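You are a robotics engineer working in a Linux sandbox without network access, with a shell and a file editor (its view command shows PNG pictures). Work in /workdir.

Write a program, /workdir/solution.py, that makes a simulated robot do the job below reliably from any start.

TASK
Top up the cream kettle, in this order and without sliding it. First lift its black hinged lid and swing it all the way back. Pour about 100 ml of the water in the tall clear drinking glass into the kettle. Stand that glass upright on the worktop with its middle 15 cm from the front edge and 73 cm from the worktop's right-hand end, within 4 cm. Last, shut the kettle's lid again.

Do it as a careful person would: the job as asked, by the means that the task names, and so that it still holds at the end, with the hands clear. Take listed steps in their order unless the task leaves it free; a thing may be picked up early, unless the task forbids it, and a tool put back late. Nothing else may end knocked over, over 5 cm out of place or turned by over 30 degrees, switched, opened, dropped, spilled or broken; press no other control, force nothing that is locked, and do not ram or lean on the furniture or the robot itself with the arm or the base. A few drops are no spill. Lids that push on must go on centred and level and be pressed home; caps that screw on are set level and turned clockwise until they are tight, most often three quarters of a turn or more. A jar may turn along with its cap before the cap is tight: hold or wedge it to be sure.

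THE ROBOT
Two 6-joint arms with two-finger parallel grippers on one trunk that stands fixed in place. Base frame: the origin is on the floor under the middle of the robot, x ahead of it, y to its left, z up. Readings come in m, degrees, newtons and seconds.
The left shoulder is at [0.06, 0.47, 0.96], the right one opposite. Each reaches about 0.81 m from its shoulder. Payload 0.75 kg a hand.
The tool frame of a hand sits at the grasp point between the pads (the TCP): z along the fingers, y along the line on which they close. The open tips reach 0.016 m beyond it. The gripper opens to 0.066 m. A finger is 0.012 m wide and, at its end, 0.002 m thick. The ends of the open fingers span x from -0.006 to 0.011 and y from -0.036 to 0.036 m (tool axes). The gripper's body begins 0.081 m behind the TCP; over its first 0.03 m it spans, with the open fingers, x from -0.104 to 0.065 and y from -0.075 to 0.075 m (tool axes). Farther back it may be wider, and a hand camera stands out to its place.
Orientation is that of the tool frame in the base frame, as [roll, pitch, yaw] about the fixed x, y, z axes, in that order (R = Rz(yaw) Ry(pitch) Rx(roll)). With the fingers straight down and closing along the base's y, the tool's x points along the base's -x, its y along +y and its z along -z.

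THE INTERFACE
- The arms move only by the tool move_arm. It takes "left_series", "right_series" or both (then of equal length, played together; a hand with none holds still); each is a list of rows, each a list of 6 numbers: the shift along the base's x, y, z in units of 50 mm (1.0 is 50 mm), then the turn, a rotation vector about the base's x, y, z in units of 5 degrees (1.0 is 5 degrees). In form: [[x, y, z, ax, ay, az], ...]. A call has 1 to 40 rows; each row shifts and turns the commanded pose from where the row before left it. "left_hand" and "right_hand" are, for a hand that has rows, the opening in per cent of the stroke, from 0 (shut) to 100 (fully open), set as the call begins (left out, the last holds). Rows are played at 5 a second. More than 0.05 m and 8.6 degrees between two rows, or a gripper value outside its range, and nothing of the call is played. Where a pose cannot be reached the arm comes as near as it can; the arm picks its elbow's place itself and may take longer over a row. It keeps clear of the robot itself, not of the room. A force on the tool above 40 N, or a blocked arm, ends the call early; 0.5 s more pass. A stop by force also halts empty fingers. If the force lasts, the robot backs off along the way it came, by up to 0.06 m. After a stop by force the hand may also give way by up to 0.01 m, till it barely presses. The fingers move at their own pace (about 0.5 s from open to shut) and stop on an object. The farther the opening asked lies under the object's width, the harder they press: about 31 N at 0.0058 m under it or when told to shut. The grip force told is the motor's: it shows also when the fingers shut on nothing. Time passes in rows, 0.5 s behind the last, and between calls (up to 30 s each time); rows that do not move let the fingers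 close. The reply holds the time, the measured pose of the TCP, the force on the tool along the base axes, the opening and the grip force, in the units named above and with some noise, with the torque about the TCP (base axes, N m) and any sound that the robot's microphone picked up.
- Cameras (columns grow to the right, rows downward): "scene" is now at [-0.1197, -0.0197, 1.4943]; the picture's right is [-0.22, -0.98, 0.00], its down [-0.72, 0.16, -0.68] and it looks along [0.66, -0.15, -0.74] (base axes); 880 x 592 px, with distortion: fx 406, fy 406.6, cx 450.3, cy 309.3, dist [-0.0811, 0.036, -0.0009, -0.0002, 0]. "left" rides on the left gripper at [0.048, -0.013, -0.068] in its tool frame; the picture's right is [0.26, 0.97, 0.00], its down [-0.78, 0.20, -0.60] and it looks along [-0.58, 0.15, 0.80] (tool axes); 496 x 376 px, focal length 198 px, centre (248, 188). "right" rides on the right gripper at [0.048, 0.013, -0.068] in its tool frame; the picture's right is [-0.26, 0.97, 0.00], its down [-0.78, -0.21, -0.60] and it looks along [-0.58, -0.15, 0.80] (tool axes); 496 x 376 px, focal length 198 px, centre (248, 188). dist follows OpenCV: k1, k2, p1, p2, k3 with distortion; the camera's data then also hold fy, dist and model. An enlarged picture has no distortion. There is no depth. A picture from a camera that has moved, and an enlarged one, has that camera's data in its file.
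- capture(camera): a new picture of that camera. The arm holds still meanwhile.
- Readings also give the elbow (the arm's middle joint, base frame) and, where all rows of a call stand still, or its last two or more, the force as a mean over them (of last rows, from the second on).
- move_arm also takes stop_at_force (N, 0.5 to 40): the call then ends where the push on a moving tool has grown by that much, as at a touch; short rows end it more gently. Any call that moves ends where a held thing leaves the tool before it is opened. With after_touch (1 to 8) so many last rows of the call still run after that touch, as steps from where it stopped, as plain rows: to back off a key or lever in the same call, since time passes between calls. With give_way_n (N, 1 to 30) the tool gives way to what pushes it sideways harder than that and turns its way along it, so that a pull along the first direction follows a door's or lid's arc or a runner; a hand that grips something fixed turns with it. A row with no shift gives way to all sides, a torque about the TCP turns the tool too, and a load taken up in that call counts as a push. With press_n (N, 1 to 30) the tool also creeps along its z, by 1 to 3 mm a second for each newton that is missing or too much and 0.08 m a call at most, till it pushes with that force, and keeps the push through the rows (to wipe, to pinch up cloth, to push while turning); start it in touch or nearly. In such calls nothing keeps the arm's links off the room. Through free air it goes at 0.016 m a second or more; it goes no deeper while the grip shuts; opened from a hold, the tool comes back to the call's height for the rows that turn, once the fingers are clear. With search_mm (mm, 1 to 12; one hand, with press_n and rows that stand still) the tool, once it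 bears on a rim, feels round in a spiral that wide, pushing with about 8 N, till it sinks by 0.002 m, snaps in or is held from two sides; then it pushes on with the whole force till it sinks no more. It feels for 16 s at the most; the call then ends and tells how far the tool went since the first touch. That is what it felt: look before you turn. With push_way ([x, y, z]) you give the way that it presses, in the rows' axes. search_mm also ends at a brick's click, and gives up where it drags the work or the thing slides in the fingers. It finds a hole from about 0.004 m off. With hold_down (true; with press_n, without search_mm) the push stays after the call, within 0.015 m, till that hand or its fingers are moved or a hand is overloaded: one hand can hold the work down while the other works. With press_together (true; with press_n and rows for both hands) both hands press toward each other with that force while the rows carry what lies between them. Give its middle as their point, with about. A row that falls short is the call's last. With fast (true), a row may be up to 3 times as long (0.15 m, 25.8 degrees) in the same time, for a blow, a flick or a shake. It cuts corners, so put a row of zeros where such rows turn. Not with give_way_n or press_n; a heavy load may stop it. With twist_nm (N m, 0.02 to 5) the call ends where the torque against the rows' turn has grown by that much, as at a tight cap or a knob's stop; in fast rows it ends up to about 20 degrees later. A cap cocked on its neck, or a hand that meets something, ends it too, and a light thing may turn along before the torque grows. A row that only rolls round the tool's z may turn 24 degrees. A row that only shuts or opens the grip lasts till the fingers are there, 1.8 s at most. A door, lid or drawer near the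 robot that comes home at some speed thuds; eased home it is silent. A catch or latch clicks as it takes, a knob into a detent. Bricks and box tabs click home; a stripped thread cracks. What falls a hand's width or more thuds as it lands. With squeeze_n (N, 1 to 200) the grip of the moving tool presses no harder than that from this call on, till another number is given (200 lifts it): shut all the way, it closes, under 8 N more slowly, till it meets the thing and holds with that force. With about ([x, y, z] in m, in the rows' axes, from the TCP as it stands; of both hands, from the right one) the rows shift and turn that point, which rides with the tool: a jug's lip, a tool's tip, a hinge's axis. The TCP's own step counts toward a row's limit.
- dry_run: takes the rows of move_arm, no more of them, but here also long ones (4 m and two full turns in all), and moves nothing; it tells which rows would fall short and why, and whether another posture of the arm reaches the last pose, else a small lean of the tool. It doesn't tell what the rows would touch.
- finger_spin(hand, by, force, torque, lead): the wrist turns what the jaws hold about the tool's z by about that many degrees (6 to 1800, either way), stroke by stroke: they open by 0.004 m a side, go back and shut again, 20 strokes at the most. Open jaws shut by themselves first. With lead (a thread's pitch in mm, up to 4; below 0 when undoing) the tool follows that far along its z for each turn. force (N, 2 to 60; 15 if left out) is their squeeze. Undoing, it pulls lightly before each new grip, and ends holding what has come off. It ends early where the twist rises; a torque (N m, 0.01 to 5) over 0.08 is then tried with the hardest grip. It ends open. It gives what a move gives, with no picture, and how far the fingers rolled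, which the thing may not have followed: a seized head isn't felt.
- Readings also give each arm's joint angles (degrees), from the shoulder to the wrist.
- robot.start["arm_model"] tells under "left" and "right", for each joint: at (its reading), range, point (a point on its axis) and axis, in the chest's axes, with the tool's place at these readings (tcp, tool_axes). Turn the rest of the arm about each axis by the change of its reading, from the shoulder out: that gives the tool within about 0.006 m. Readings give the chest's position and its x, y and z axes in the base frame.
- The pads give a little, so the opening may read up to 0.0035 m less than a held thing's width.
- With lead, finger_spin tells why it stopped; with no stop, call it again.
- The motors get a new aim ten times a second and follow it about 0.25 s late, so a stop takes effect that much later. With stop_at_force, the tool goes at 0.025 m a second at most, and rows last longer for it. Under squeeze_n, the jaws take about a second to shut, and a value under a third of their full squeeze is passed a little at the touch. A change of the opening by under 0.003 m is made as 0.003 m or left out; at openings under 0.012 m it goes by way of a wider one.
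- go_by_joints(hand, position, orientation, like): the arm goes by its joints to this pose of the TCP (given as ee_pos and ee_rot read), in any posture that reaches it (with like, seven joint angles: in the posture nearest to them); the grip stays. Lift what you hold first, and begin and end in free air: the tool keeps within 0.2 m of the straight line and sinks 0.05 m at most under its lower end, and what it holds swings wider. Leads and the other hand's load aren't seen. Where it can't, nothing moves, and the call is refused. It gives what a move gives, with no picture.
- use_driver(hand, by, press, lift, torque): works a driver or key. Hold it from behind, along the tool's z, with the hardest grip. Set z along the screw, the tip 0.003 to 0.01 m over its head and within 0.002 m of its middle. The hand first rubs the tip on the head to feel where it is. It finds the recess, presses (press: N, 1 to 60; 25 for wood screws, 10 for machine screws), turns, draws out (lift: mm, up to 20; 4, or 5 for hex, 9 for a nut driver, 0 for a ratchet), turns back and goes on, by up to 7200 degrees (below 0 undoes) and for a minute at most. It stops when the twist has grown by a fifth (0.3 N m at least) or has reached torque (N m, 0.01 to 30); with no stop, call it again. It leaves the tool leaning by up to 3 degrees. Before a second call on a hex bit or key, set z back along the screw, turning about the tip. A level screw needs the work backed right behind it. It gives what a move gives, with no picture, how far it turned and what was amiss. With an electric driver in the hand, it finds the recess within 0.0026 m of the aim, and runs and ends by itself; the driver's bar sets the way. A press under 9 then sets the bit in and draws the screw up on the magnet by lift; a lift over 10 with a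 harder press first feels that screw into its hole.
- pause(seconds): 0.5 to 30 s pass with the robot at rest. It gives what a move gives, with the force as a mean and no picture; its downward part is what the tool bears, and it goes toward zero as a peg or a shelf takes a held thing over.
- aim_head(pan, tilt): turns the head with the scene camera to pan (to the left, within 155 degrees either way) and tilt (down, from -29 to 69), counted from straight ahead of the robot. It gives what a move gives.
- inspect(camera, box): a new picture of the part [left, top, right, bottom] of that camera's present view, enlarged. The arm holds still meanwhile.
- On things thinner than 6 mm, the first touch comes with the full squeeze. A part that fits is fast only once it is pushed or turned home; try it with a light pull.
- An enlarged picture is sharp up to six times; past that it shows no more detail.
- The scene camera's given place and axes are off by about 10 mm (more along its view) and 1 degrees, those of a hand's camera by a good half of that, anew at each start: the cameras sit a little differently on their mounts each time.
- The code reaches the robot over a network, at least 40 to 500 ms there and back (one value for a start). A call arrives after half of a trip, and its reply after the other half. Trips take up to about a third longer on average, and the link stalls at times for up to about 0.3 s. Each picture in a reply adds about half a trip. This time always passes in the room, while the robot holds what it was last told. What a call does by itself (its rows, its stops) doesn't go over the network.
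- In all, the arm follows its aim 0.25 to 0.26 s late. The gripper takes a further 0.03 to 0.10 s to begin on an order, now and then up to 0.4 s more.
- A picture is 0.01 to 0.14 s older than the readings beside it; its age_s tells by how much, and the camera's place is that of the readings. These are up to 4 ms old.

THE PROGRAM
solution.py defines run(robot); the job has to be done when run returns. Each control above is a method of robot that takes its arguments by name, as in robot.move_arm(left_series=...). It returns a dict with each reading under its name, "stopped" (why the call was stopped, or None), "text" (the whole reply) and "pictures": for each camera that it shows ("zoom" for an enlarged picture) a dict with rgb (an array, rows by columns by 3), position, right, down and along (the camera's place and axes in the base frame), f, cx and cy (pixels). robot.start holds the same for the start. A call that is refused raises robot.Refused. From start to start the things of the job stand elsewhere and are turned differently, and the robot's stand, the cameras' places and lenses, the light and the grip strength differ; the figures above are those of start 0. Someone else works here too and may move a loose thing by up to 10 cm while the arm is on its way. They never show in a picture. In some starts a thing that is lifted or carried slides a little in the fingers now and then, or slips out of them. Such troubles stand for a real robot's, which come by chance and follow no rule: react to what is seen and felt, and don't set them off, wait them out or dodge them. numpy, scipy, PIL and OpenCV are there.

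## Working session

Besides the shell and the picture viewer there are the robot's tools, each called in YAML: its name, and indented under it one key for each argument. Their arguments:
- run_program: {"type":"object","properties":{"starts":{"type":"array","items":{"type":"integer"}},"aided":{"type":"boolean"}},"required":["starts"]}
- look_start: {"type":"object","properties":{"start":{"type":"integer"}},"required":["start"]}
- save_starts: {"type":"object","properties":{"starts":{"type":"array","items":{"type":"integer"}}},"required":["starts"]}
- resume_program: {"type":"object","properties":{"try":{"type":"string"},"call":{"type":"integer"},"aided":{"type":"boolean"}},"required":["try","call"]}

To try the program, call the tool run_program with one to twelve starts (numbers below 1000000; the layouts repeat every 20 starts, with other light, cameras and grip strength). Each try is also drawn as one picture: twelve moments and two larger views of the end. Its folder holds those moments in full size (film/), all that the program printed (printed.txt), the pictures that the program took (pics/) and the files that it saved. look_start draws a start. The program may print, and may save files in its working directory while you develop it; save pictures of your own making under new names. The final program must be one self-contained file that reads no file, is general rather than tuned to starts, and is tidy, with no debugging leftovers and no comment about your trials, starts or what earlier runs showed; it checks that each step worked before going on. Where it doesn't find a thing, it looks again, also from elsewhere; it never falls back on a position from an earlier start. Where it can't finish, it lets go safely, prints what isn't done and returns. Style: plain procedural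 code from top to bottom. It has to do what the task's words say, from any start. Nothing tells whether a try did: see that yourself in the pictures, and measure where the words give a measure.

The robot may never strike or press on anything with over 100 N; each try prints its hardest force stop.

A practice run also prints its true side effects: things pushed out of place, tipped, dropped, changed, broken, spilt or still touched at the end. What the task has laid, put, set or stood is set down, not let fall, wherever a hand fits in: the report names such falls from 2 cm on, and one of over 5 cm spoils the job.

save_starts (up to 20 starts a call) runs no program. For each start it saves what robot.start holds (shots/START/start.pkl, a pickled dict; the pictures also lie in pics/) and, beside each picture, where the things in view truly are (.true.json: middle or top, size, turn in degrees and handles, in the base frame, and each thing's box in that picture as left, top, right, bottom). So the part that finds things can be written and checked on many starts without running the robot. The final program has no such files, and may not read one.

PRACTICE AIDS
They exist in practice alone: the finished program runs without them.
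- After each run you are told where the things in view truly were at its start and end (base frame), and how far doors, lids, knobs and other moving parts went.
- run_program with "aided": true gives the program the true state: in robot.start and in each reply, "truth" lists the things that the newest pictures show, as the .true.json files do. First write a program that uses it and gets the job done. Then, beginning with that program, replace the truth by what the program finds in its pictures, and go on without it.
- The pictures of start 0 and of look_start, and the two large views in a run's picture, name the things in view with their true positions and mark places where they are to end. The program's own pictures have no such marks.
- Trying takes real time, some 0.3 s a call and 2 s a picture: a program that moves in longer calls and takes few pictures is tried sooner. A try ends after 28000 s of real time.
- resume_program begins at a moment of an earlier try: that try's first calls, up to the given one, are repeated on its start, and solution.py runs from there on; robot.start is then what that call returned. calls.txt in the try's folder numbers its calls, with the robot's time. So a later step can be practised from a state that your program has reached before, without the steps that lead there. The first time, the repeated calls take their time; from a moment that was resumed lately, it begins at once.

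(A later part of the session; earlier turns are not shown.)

```bash
cd /workdir; cat src/a_head.py src/f_job.py
```

```text
"""Top up the kettle from the tall glass, stand the glass at its place, shut the lid."""
import cv2
import numpy as np
from scipy.optimize import least_squares
from scipy.spatial.transform import Rotation

X, Y, Z = np.eye(3)
HANDS = ("left", "right")
OTHER = {"left": "right", "right": "left"}

# The job
POUR_ML = 100.0
ENOUGH_ML = 85.0
GOAL_FROM_EDGE = 0.15
GOAL_FROM_END = 0.73
WORKTOP_Z = 0.91
PATIENCE = 7  # steps that may break off before the job is given up

# The kettle, in its own frame: origin under its axis, x toward the handle
RIM_Z = 0.196
MOUTH_R = 0.055
HINGE = np.array([0.0625, 0.0, 0.199])
KNOB = np.array([-0.012, 0.0, 0.2195])
LID_OPEN = 82.0

# The glass
GLASS_H = 0.15
GLASS_R = 0.0315
RIM_R = 0.031
BORE_R = 0.0287
FLOOR_H = 0.013
GRIP_HEIGHT = 0.09
GRIP_PITCH = 20.0
LIFT = 0.03
STREAM_THROW = 0.012
POUR_LAG = 1.2  # degrees of tilt that the water needs to get over the lip

# The arms
SHOULDER = {"left": np.array([0.06, 0.47, 0.96]), "right": np.array([0.06, -0.47, 0.96])}
INWARD = {"left": -1, "right": 1}
UPPER_ARM, FOREARM, WRIST_TO_TCP, ARM_BEND = 0.3059, 0.300, 0.1998, 11.25
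JOINT_LOW = np.array([-175, -104, 2, -175, -105, -175])
JOINT_HIGH = np.array([175, 70, 178, 175, 126, 175])
JOINT_PLAY = np.array([0.14, 0.8, 0.38, 0.15, 0.2, 0.12])  # degrees by which friction holds a joint back
SHOULDER_SAG = 4.0  # degrees for each metre that the wrist is held out

# A grip on the glass: the hand, whether its wrist is bent inward (1) or outward (-1), and the
# wrist's posture. The joints' limits allow no change of grip while the glass is held.
GRIPS = [(hand, way, posture) for hand in HANDS for way in (1, -1) for posture in (0, 1)]
RELAY_COST = 6.0

DICE = np.random.default_rng(0)


class Trouble(Exception):
    """A step cannot be finished."""


# ---------------------------------------------------------------- geometry

def unit(v):
    v = np.asarray(v, float)
    return v / (np.linalg.norm(v, axis=-1, keepdims=True) + 1e-12)


def rotation(vector):
    """Rotation matrices for rotation vectors in degrees."""
    vector = np.radians(np.asarray(vector, float))
    return Rotation.from_rotvec(vector.reshape(-1, 3)).as_matrix().reshape(vector.shape + (3,))


def turn(axis, degrees):
    return rotation(np.asarray(degrees, float)[..., None] * axis)


def flip(R):
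    return np.swapaxes(R, -1, -2)


def turn_between(A, B):
    """The rotation vectors, in degrees, that take the axes A to the axes B."""
    D = B @ flip(A)
    return np.degrees(Rotation.from_matrix(D.reshape(-1, 3, 3)).as_rotvec()).reshape(D.shape[:-1])


def swing_between(a, b):
    """The shortest rotation vector, in degrees, that takes the direction a to the direction b."""
    return unit(np.cross(a, b)) * np.degrees(np.arccos(np.clip(a @ b, -1, 1)))


def apply(R, v):
    return (R @ np.asarray(v, float)[..., None])[..., 0]


def grid(*axes):
    return np.stack(np.meshgrid(*axes, indexing="ij"), -1).reshape(-1, len(axes))


def bearing(v):
    return np.degrees(np.arctan2(v[..., 1], v[..., 0]))


def tool_axes(azimuth, pitch):
    """Fingers pointing to the azimuth and down by the pitch, with the hand camera on top."""
    return turn(Z, azimuth) @ turn(Y, 90 + np.asarray(pitch)) @ turn(Z, 180)


# ---------------------------------------------------------------- arm model

def arm_pose(hand, q):
    side, q = INWARD[hand], q.T
    swing = turn(Z, side * q[0])
    fore = swing @ turn(Y, q[1] + q[2])
    R = fore @ turn(Z, side * q[3]) @ turn(Y, q[4]) @ turn(Z, side * q[5])
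    elbow = SHOULDER[hand] + swing @ turn(Y, q[1] + ARM_BEND) @ Z * UPPER_ARM
    return elbow + fore[..., 2] * FOREARM + R[..., 2] * WRIST_TO_TCP, R


def arm_joints(hand, p, R):
    """Joint angles for both wrist postures, the elbow, the wrist and the reach to spare."""
    side = INWARD[hand]
    wrist = p - R[..., 2] * WRIST_TO_TCP
    w = wrist - SHOULDER[hand]
    spare = UPPER_ARM + FOREARM - np.linalg.norm(w, axis=-1)
    d = UPPER_ARM + FOREARM - np.clip(spare, 1e-4, 0.55)
    swing = bearing(w)
    lean = np.degrees(np.arctan2(np.hypot(w[..., 0], w[..., 1]), w[..., 2])
                      - np.arccos((UPPER_ARM ** 2 + d ** 2 - FOREARM ** 2) / (2 * UPPER_ARM * d)))
    fold = np.degrees(np.arccos((d ** 2 - UPPER_ARM ** 2 - FOREARM ** 2) / (2 * UPPER_ARM * FOREARM)))
    upper = turn(Z, swing) @ turn(Y, lean)
    W = flip(upper @ turn(Y, fold)) @ R
    bend = np.degrees(np.arccos(np.clip(W[..., 2, 2], -1, 1)))
    q = [np.stack([side * swing, lean - ARM_BEND, fold + ARM_BEND, side * bearing(s * W[..., 2]), s * bend,
                   side * bearing(s * W[..., 2, :] * [-1, 1, 1])], -1) for s in (1, -1)]
    return np.array(q), SHOULDER[hand] + upper[..., 2] * UPPER_ARM, wrist, spare


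def displaced(hand, posture, p, R, error):
    """The poses with an error added: degrees for each joint, then a shift and a turn of the whole."""
    p, R = arm_pose(hand, arm_joints(hand, p, R)[0][posture] + error[:6])
    return p + error[6:9], rotation(error[9:]) @ R


def ease(hand, p, R):
    """For paths p[..., step, 3] and both wrist postures: the least margin, in degrees or
    millimetres, to a joint's limit, to the straight wrist and to the reach at which the joints'
    friction begins to read as a hard push. A path that cannot be played gets minus infinity."""
    q, _, _, spare = arm_joints(hand, p, R)
    q = np.degrees(np.unwrap(np.radians(q), axis=-2))
    margin = np.minimum(np.minimum(q - JOINT_LOW, JOINT_HIGH - q).min(-1), 1.5 * (np.abs(q[..., 4]) - 10))
    return np.where((margin > 2) & (spare > 0.012), np.minimum(margin, 800 * (spare - 0.02)), -np.inf).min(-1)


def hand_balls(opening):
    """Balls (x, y, z, radius) in the tool frame that fill the gripper."""
    finger = [(-.001, .001, .013, .003), (.007, .001, .013, .003), (-.003, .003, 0, .004), (.009, .003, 0, .004),
              (-.006, .005, -.015, .005), (.012, .005, -.015, .005), (-.011, .008, -.03, .007),
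              (.017, .008, -.03, .007), (-.016, .012, -.05, .011), (.024, .012, -.05, .011),
              (-.012, .012, -.07, .013), (.02, .012, -.07, .013)]
    balls = [(x, s * (opening / 2 + y), z, r) for s in (1, -1) for x, y, z, r in finger]
    balls += [(x, y, -.096, .019) for x in (-.018, .018) for y in (-.06, -.03, 0, .03, .06)]
    balls += [(-.087, 0, -.116, .031), (-.05, 0, -.125, .022), (.052, 0, -.072, .022),
              (0, 0, -.145, .04), (0, 0, -.2, .045)]
    return np.array(balls)


def loaded_balls(hold):
    """The same for a gripper with the glass in it; hold is the glass's pose in the tool frame."""
    glass = [(0, 0, z, GLASS_R) for z in (0.035, 0.06, 0.09, 0.115)]
    glass += [(*(turn(Z, a) @ X * 0.026)[:2], z, 0.007) for a in range(0, 360, 45) for z in (0.006, 0.144)]
    glass = np.array(glass)
    glass[:, :3] = hold[0] + glass[:, :3] @ hold[1].T
    return np.vstack([hand_balls(2 * GLASS_R), glass])


def arm_balls(hand, p, R, balls):
    """Middles and radii of the balls that fill the hand and the forearm at these poses."""
    _, elbow, wrist, _ = arm_joints(hand, p, R)
    part = np.array([[0.2], [0.4], [0.6], [0.8]])
    fore = wrist[..., None, :] * (1 - part) + elbow[..., None, :] * part
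    middles = np.concatenate([p[..., None, :] + balls[:, :3] @ flip(R), fore], -2)
    return middles.astype(np.float32), np.r_[balls[:, 3], [0.04] * 4]


# ---------------------------------------------------------------- room model

def to_corner(a, b):
    return np.hypot(np.maximum(a, 0), np.maximum(b, 0)) + np.minimum(np.maximum(a, b), 0)


def to_segment(P, a, b):
    d = np.subtract(b, a)
    t = np.clip((P - a) @ d / (d @ d), 0, 1)
    return np.linalg.norm(P - a - t[..., None] * d, axis=-1)


def to_body(P):
    """Distance from points in the kettle's frame to its body, spout, handle and switch."""
    d = to_corner(np.hypot(P[..., 0], P[..., 1]) - (0.082 - 0.112 * P[..., 2]), P[..., 2] - RIM_Z)
    for a, b, r in (([-.05, 0, .18], [-.074, 0, .188], .011), ([.06, 0, .177], [.113, 0, .179], .012),
                    ([.123, 0, .168], [.127, 0, .05], .013), ([.04, -.07, .022], [.055, -.1, .022], .018)):
        d = np.minimum(d, to_segment(P, a, b) - r)
    return d


def to_lid(P, angle, with_knob=True):
    cos, sin = np.cos(np.radians(angle)), np.sin(np.radians(angle))
    x, y, z = P[..., 0] - HINGE[0], P[..., 1], P[..., 2] - HINGE[2]
    u, v = x * cos - z * sin + HINGE[0], x * sin + z * cos
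    out = np.hypot(u, y)
    dome = 0.009 - 0.006 * np.minimum(out / 0.059, 1) ** 2
    d = to_corner(np.maximum(out - 0.059, -0.038 - u), np.maximum(-0.003 - v, v - dome))
    if with_knob:
        d = np.minimum(d, np.sqrt((u - KNOB[0]) ** 2 + y ** 2 + (v - 0.02) ** 2) - 0.012)
    return d


def to_room(room, P):
    """Distance to the standing glass, the worktop, the crockery at its back and the wall cabinet."""
    back, up = P[..., 0] - room["edge"], P[..., 2] - WORKTOP_Z
    d = np.minimum(to_corner(0.33 - back, up - 0.11), to_corner(0.45 - back, up - 0.3))
    d = np.minimum(d, np.minimum(up + 0.012, to_corner(0.34 - back, 0.48 - up)))
    if room["glass"] is not None:
        off = P - room["glass"]
        d = np.minimum(d, to_corner(np.hypot(off[..., 0], off[..., 1]) - GLASS_R, off[..., 2] - GLASS_H))
    return d


def in_kettle(room, P):
    return (P - room["kettle"]) @ turn(Z, room["yaw"])


def gaps(room, hand, p, R, balls, others=()):
    """The arm's least distance to everything known, in millimetres, at each pose."""
    P, r = arm_balls(hand, p, R, balls)
    K = in_kettle(room, P)
    d = np.minimum(np.minimum(to_body(K), to_lid(K, room["lid"])), to_room(room, P))
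    for middle, radius in others:
        d = np.minimum(d, np.linalg.norm(P - middle, axis=-1) - radius)
    return 1000 * (d - r).min(-1)


# ---------------------------------------------------------------- the steps of the job

HEAD_POSES = ((-10, 38), (-25, 45), (10, 45), (-15, 28))


def calibrate_hand(bot, hand):
    """Finds how the hand camera is mounted, turning the hand till its fingers show against a light ground."""
    mounts = [hand_mount(hand, bot["robot"].start["pictures"][hand])]
    while mounts[-1][2] < 0.85 and len(mounts) < 4:
        here, R = pose(bot, hand)
        follow(bot, hand, here + Z * 0.01, turn(Z, 25 * INWARD[hand]) @ R)
        mounts.append(hand_mount(hand, call(bot, "capture", camera=hand)["pictures"][hand]))
    dbg('mount', hand, [((m[0] - nominal_mount(hand)[0]).round(4), round(float(m[2]), 2)) for m in mounts])
    return max(mounts, key=lambda mount: mount[2])


def survey(bot, room):
    """Calibrates the head camera and finds the worktop's corner."""
    cams = [aim_head(bot, *aim) for aim in ((15, 56), (-25, 56), HEAD_POSES[0])]
    bot["head"] = head_mount_error(cams)
    bot["view"] = remounted(cams[2], bot["head"])
    corner = worktop_corner(remounted(cams[1], bot["head"]))
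    for aim in HEAD_POSES:
        corner = corner or worktop_corner(aim_head(bot, aim[0] - 10, aim[1] + 15))
    if not corner:
        raise Trouble("the worktop's corner was not found")
    dbg('corner', corner, 'head', bot['head'])
    room.update(edge=corner[0], end=corner[1], eye=bot["view"]["position"])


def views(bot):
    """A new picture, and then more from other head poses for as long as they are asked for."""
    yield head_picture(bot)
    for aim in HEAD_POSES[::-1]:
        yield aim_head(bot, *aim)


def find_kettle(bot, room):
    bot["heard"] = ""
    for view in views(bot):
        for top in likely_places(view, room, jug_shape, RIM_Z, 0.005, 2):
            zoom = head_zoom(bot, top - Z * 0.05, 0.18)
            x, shown = kettle_in_zoom(zoom, top)
            dbg('kettle', x, shown, pic=(zoom, kettle_shape, x))
            if shown > 0.55:
                room.update(kettle=np.r_[x[:2], WORKTOP_Z], yaw=x[3], lid=min(round(x[6]), LID_OPEN))
                return
    raise Trouble("the kettle was not found")


def find_glass(bot, room):
    for view in views(bot):
        for rim in likely_places(view, room, rim_shape, GLASS_H, 0.002, 3):
            zoom = head_zoom(bot, rim - Z * 0.06, 0.1)
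            x, rim_shown = rim_in_zoom(zoom, np.r_[rim, 0, 0, 0, 0], 0.006, 0.5)
            x, water_shown = water_in_zoom(zoom, x, 0.5, (0.02, GLASS_H - FLOOR_H))
            dbg('glass', x, rim_shown, water_shown, volume_at(x[6]), pic=(zoom, glass_shape, x))
            if rim_shown > 0.5 and water_shown > 0.4:
                foot = np.r_[x[:2], WORKTOP_Z]
                room.update(glass=foot, stood=foot, depth=x[6])
                return
    raise Trouble("the glass was not found")


def kettle_placing(room):
    return np.r_[room["kettle"] + Z * RIM_Z, room["yaw"], 0, 0, room["lid"]]


def check_kettle(bot, room, hand):
    """Makes sure that the kettle still stands where it was, with its lid up."""
    expected = kettle_placing(room)
    zoom = without_arms(head_zoom(bot, expected[:3] - Z * 0.05, 0.18), balls_of(bot, hand))
    x, borne_out = fit(zoom, kettle_shape, expected, expected, [0.005] * 3 + [3, 0.4, 0.4, 3], (0.006, 0.003, 0.002))
    dbg('kettle check', x - expected, share(borne_out), share(borne_out[-42:]), pic=({**zoom, 'rgb': zoom['rgb'] * np.where(zoom['mask'][..., None], [1, .5, .5], 1)}, kettle_shape, x))
    if np.nanmean(np.r_[borne_out, 1, 1, 1]) < 0.4 or np.linalg.norm((x - expected)[:2]) > 0.008 or "click" in bot["heard"]:
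        raise Trouble("the kettle is not as it was")


def arm_error(hand, posture, looks, expected):
    """What has to be added to the arm's read poses so that all its looks show the kettle where it is.
    A look holds the tool's read place and axes, and the kettle's placing as it was seen."""
    p, R, seen, axes = (np.array(part) for part in zip(*[(*look, axes_of(look[2])) for look in looks]))
    spread = np.repeat([0.8, 2.5, 0.005, 0.7], 3)

    def misses(error):
        true_p, true_R = displaced(hand, posture, p, R, error)
        turned = true_R @ flip(R)
        return np.r_[error / spread / 2, (true_p + apply(turned, seen[:, :3] - p) - expected[:3]).ravel() / 0.001,
                     turn_between(axes_of(expected), turned @ axes).ravel() / 0.6]

    return least_squares(misses, np.zeros(12), loss="soft_l1", x_scale=spread).x


def rehearse_swing(bot, room, hand, option, posture):
    """Takes the open hand backward along the first part of the lid's swing, clear of the kettle,
    and learns the arm's error from looks at the kettle on the way."""
    expected, looks, error = kettle_placing(room), [], np.zeros(12)
    seen = expected
    p, R = aloof(*knob_path(room, option, np.linspace(45, 0, 13)))
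    travel(bot, room, hand, (p[0], R[0]), posture, 100)
    for k in range(0, len(p), 4):
        if k:
            follow(bot, hand, *displaced(hand, posture, p[k - 3:k + 1], R[k - 3:k + 1], -error), 0.012, 4.0)
        cam = hand_picture(bot, hand)
        seen, shown = kettle_from_hand(cam, expected, seen)
        if shown > 0.6:
            looks.append((*pose(bot, hand), seen))
            error = arm_error(hand, posture, looks, expected)
        off, turned = offset_of(bot, hand, seen, expected)
        dbg('knob look', hand, 45 - 3.75 * k, shown, off, turn_between(np.eye(3), turned), joints(bot, hand), pic=(cam, kettle_shape, seen))
    if shown <= 0.6:
        raise Trouble("the kettle is not where it was")
    dbg('arm error', error, [((displaced(hand, posture, l[0], l[1], error)[0] + displaced(hand, posture, l[0], l[1], error)[1] @ l[1].T @ (l[2][:3] - l[0]) - expected[:3]) * 1000).round(1) for l in looks])
    return error


def open_lid(bot, room):
    """Lifts the lid by its knob and swings it back, in short steps that each make up for the last.
    The hand stops just short of the lid's stop, onto which the lid then sinks."""
    hand, option, posture = choose_hand(room, plan_opening)
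    error = rehearse_swing(bot, room, hand, option, posture)
    angles = np.r_[0, 2.5, 5, 9, np.linspace(15, LID_OPEN - 1.5, 10)]
    p, R = displaced(hand, posture, *knob_path(room, option, angles), -error)
    settle(bot, hand, p[0], R[0], (2, 1, 2.5))
    set_grip(bot, hand, 0)
    dbg('knob grip', width(bot, hand), (pose(bot, hand)[0] - p[0]) @ R[0] * 1000, option)
    if not 0.017 < width(bot, hand) < 0.03:
        raise Trouble("the lid's knob was missed")
    p = p + R @ ((pose(bot, hand)[0] - p[0]) @ R[0])
    for k in range(1, len(p)):
        follow(bot, hand, p[k], R[k], 0.005, 3.0)
    set_grip(bot, hand, 100)
    room["lid"] = LID_OPEN
    here, R = pose(bot, hand)
    follow(bot, hand, here - R[:, 2] * 0.06 + R[:, 0] * 0.025, R)
    fold(bot, room, hand)


def shut_lid(bot, room):
    """Tips the lid forward with the fingertips, which cannot drag the kettle, till it sinks shut."""
    hand, option, posture = choose_hand(room, plan_shutting)
    p, R = sweep_path(room, option)
    travel(bot, room, hand, (p[0], R[0]), posture, 0)
    check_kettle(bot, room, hand)
    follow(bot, hand, p, R, 0.007)
    room["lid"] = 0
    dbg('shut', hand, option, bot['heard'])
    fold(bot, room, hand)


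def azimuth_at(room, grip, foot):
    score, azimuth = (part[grip[2], 0] for part in side_access(room, *grip[:2], foot[None]))
    if not np.isfinite(score):
        raise Trouble("the glass's place is out of reach")
    return azimuth


def take_glass(bot, room, grip):
    """Lines the open fingers up with the standing glass, grips it and lifts it."""
    hand, foot = grip[0], room["glass"]
    azimuth = azimuth_at(room, grip, foot)
    p, R = side_path(foot, azimuth)
    travel(bot, room, hand, (p[0], R[0]), grip[2], 100)
    expected = np.r_[foot + Z * GLASS_H, 0, 0, 0, room["depth"]]
    seen = expected
    for k, span, lean, least in ((1, 0.027, 4, 0.85), (1, 0.009, 1, 0.5), (2, 0.009, 1, 0.5)):
        cam = hand_picture(bot, hand)
        seen, borne_out = glass_from_hand(cam, np.r_[seen[:6], expected[6]], span, lean)
        off, turned = offset_of(bot, hand, seen, expected)
        dbg('glass look', hand, rings_shown(borne_out), off, turn_between(np.eye(3), turned), seen[6], pic=(cam, glass_shape, seen))
        if rings_shown(borne_out) < least:
            raise Trouble("the glass is not where it was")
        settle(bot, hand, p[k] + off, turned @ R[k], (3, 1, 3), 4 if k == 1 else 2)
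    dbg('at glass', (pose(bot, hand)[0] - p[2] - off) @ R[2], bot['now'][hand + '_ft_force'])
    set_grip(bot, hand, 0)
    dbg('glass grip', width(bot, hand), bot['now'][hand + '_grasp_force'])
    if not holds_glass(bot, hand):
        raise Trouble("the glass was missed")
    here, R = pose(bot, hand)
    bot.update(grip=grip, seen=side_hold(), hold=side_hold())
    check_hold(bot, room)
    bot["hold"] = R.T @ (foot - here), R.T @ turn(Z, azimuth)
    look_at_held_glass(bot, standing=True)
    room["glass"] = None
    follow(bot, hand, here + Z * LIFT, R, 0.008)


def holds_glass(bot, hand):
    return 0.05 < width(bot, hand) < 0.0645


def glass_pose(bot, key="hold"):
    """The held glass's foot and axes. "hold" is how it lies in the tool frame once the head camera
    has made good the arm's error, "seen" how the hand's own camera sees it there."""
    p, R = pose(bot, bot["grip"][0])
    return p + R @ bot[key][0], R @ bot[key][1]


def held_placing(bot, key, depth):
    foot, axes = glass_pose(bot, key)
    return np.r_[foot + axes[:, 2] * GLASS_H, 0, swing_between(Z, axes[:, 2])[:2], depth]


def move_hold(bot, key, old, new):
    """Moves the glass in the tool frame as from one placing to another."""
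    (p, R), (foot, axes) = pose(bot, bot["grip"][0]), glass_pose(bot, key)
    swing = rotation(swing_between(axes_of(old)[:, 2], axes_of(new)[:, 2]))
    bot[key] = R.T @ (new[:3] + swing @ (foot - old[:3]) - p), R.T @ swing @ axes


def check_hold(bot, room):
    """Looks at the glass with the hand's camera and allows for a slide in the fingers.
    Returns how far its foot has slid since the last look."""
    hand, before = bot["grip"][0], bot["seen"][0]
    if not holds_glass(bot, hand):
        raise Trouble("the glass slipped out")
    cam = hand_picture(bot, hand)
    last = held_placing(bot, "seen", room["depth"])
    x = glass_in_fingers(cam, last, pose(bot, hand)[0])
    dbg('in fingers', hand, 0, 0, (x - last) * [1000, 1000, 1000, 1, 1, 1, 1000], width(bot, hand), pic=(cam, glass_shape, x))
    if (np.abs(x - last)[:6] > [0.003] * 3 + [2] * 3).any():
        for key in ("seen", "hold"):
            move_hold(bot, key, last, x)
    return np.linalg.norm(bot["seen"][0] - before)


def look_at_held_glass(bot, standing=False):
    """Measures with the head camera where the upright glass is. Its distance follows from its height
    while it stands, and from the place of its axis if it has slid far unnoticed."""
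    hand, expected = bot["grip"][0], held_placing(bot, "hold", 0)
    zoom = without_arms(head_zoom(bot, expected[:3] - Z * 0.04, 0.115), balls_of(bot, hand))
    for span, least, known, keys in ((0.025, 0.55, Z * standing, ["hold"]), (0.06, 0.7, X + Y, ["hold", "seen"])):
        x, shown = rim_in_zoom(zoom, expected, span, 0.1 if standing else 2)
        sight = x[:3] - zoom["position"]
        x[:3] += sight * ((expected - x)[:3] @ (known * sight)) / (sight @ (known * sight) + 1e-9)
        dbg('held', hand, span, (x - expected)[:3] * 1000, (x - expected)[4:6], shown, pic=(zoom, rim_shape, x))
        if shown > least:
            for key in keys:
                move_hold(bot, key, expected, x)
            return


def carry(bot, room, end):
    """Takes the glass to where this tool pose has it. The hold is checked now and then while the glass
    is low over the worktop, and before and after each stretch on which it is not."""
    hand, (foot, axes) = bot["grip"][0], bot["hold"]
    p, R = plan_route(room, hand, posture_of(bot, hand), pose(bot, hand), end, loaded_balls(bot["hold"]),
                      balls_of(bot, OTHER[hand]), foot)
    feet, axes = p + R @ foot, R @ axes
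    low = (feet[:, 2] < WORKTOP_Z + 0.07) & (feet[:, 0] > room["edge"] - GLASS_R)
    legs = np.cumsum(np.linalg.norm(np.diff(p, axis=0), axis=1) * low[1:]) // 0.12 + np.cumsum(low[1:] != low[:-1])
    dbg('carry', (feet - [room['edge'], 0, WORKTOP_Z])[::8].round(2).tolist(), np.unique(legs, return_counts=True)[1])
    for leg in np.unique(legs):
        k = np.flatnonzero(legs == leg) + 1
        follow(bot, hand, *carrying(bot["hold"], feet[k], axes[k]), 0.02)
        if check_hold(bot, room) > 0.015:
            raise Trouble("the glass has slid in the fingers")
    look_at_held_glass(bot)


def set_down(bot, room):
    """Lowers the glass till the worktop stops it, where that was expected or else twice running, and lets go."""
    hand = bot["grip"][0]
    for again in range(10):
        here, R = pose(bot, hand)
        play(bot, hand, here - Z * 0.019, R, 0.003, 2.0, stop_at_force=7)
        sunk, foot = here[2] - pose(bot, hand)[0][2], glass_pose(bot)[0]
        dbg('down', sunk, foot[2] - WORKTOP_Z, bot['now'][hand + '_ft_force'])
        if abs(foot[2] - WORKTOP_Z) < 0.005 or (again and sunk < 0.003):
            room["glass"] = np.r_[foot[:2], WORKTOP_Z]
            let_go(bot, hand)
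            return
    raise Trouble("the glass did not meet the worktop")


def put_glass(bot, room, foot):
    """Stands the glass on the worktop, lets go and takes the hand away."""
    hand = bot["grip"][0]
    axes = turn(Z, azimuth_at(room, bot["grip"], foot))
    carry(bot, room, carrying(bot["hold"], foot + Z * LIFT, axes))
    settle(bot, hand, *carrying(bot["hold"], foot + Z * 0.018, axes), tries=2)
    look_at_held_glass(bot)
    play(bot, hand, *carrying(bot["hold"], foot + Z * 0.005, axes), 0.004, 2.0, stop_at_force=22)
    dbg('near', pose(bot, hand)[0] - carrying(bot["hold"], foot, axes)[0], bot['now'][hand + '_ft_force'])
    set_down(bot, room)
    fold(bot, room, hand)


def let_go(bot, hand):
    """Opens the hand and draws it straight back."""
    set_grip(bot, hand, 100)
    bot["grip"] = None
    here, R = pose(bot, hand)
    follow(bot, hand, here - turn(Z, bearing(R[:, 2]))[:, 0] * 0.06 + Z * 0.01, R, 0.01)


def poured(room):
    return room["full"] - volume_at(room["depth"])


def pour(bot, room):
    """Tilts the glass over the kettle till only so much can stay in it, and rights it again.
    After a pour that fell short, it aims for somewhat more."""
    hand = bot["grip"][0]
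    score, option = plan_pour(room, bot["grip"], bot["hold"])
    if option is None:
        raise Trouble("the kettle cannot be reached with the glass")
    dbg('pour plan', score, option)
    carry(bot, room, [part[0] for part in pour_path(room, bot["hold"], option, [0])])
    check_kettle(bot, room, hand)
    tilt = tilt_that_leaves(room["full"] - POUR_ML - (POUR_ML - poured(room)) * room["pours"] / 2) + POUR_LAG
    brim = min(tilt_that_leaves(volume_at(room["depth"])), tilt) - 6
    try:
        follow(bot, hand, *pour_path(room, bot["hold"], option, np.linspace(0, brim, 20)), 0.02, 5.0)
        follow(bot, hand, *pour_path(room, bot["hold"], option, np.linspace(brim, tilt, 8)), 0.004, 1.0)
        dbg('pouring', tilt, pic=(head_zoom(bot, room['kettle'] + Z * .2, .18), None, None))
        call(bot, "pause", seconds=2.0)
        dbg('tilt', tilt, 'reached', np.degrees(np.arccos(glass_pose(bot)[1][2, 2])), bot['heard'])
        room.update(pours=room["pours"] + 1, depth=depth_of(room["full"] - POUR_ML))
    finally:
        tilt = np.degrees(np.arccos(glass_pose(bot)[1][2, 2]))
        follow(bot, hand, *pour_path(room, bot["hold"], option, np.linspace(tilt, 0, 24)[1:]), 0.02, 5.0)
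    check_hold(bot, room)


def next_step(bot, room):
    """Looks round and does what is due. Returns True once nothing is left to do."""
    find_kettle(bot, room)
    find_glass(bot, room)
    room.setdefault("full", volume_at(room["depth"]))
    to_pour = poured(room) < ENOUGH_ML and room["pours"] < 3
    dbg('STEP poured', poured(room), 'lid', room['lid'], 'to goal', room['glass'] - goal_of(room))
    if to_pour and not room["lid"]:
        open_lid(bot, room)
    elif to_pour and room["lid"] < LID_OPEN - 4:
        shut_lid(bot, room)
    elif to_pour or np.linalg.norm(room["glass"] - goal_of(room)) > 0.02:
        grip, foot = plan_carry(room, to_pour)
        place = plan_carry(room, False, grip)[1] if foot is None else foot
        take_glass(bot, room, grip)
        if foot is None:
            pour(bot, room)
        put_glass(bot, room, place)
    elif room["lid"]:
        shut_lid(bot, room)
    else:
        return True


def nearest_place(bot, room):
    """Where the held glass can soonest be stood."""
    (hand, way, posture), feet = bot["grip"], np.vstack([free_places(room)[0], room["stood"]])
    access = side_access(room, hand, way, feet)[0][posture]
    return feet[(0.003 * access - np.linalg.norm((feet - glass_pose(bot)[0])[:, :2], axis=1)).argmax()]


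def clear_hands(bot, room):
    """After a step that broke off: stands a held glass down, as a last resort right where it is,
    and takes both hands out of the way."""
    if bot["grip"] and holds_glass(bot, bot["grip"][0]):
        check_hold(bot, room)
        foot = nearest_place(bot, room)
        if room["troubles"] > PATIENCE and np.linalg.norm((glass_pose(bot)[0] - foot)[:2]) < 0.03:
            set_down(bot, room)
        else:
            put_glass(bot, room, foot)
    for hand in HANDS:
        if not is_folded(bot, hand):
            let_go(bot, hand)
            dbg('recover', pic=(head_picture(bot), None, None))
            here, R = pose(bot, hand)
            follow(bot, hand, here + Z * np.clip(WORKTOP_Z + 0.26 - here[2], 0.01, 0.16), R, 0.02)
            fold(bot, room, hand)


def left_undone(room):
    if "full" not in room:
        return "nothing was done"
    placed = room["glass"] is not None and np.linalg.norm(room["glass"] - goal_of(room)) < 0.035
    faults = ((poured(room) < ENOUGH_ML, f"only {max(poured(room), 0):.0f} ml are poured"),
              (not placed, "the glass is not at its place"), (room["lid"], "the lid is not shut"))
    return "; ".join(text for wrong, text in faults if wrong)


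def run(robot):
    bot = {"robot": robot, "now": robot.start, "heard": "", "head": np.zeros(6), "grip": None,
           "play": {hand: np.zeros(6) for hand in HANDS}}
    room = {"lid": 0.0, "glass": None, "pours": 0, "troubles": 0}
    for steps_left in range(20, -1, -1):
        try:
            if "mount" not in bot:
                survey(bot, room)
                bot["mount"] = {hand: calibrate_hand(bot, hand) for hand in HANDS}
            if "kettle" in room:
                clear_hands(bot, room)
            if not steps_left or room["troubles"] > PATIENCE or next_step(bot, room):
                break
        except Trouble as trouble:
            dbg('TROUBLE', trouble, pic=(head_picture(bot), None, None))
            print(f"Trying again: {trouble}.")
            room["troubles"] += 1
            if room["troubles"] > PATIENCE + 3:
                break
    print(f"Not finished: {left_undone(room)}." if left_undone(room) else f"Done: {poured(room):.0f} ml poured.")
```

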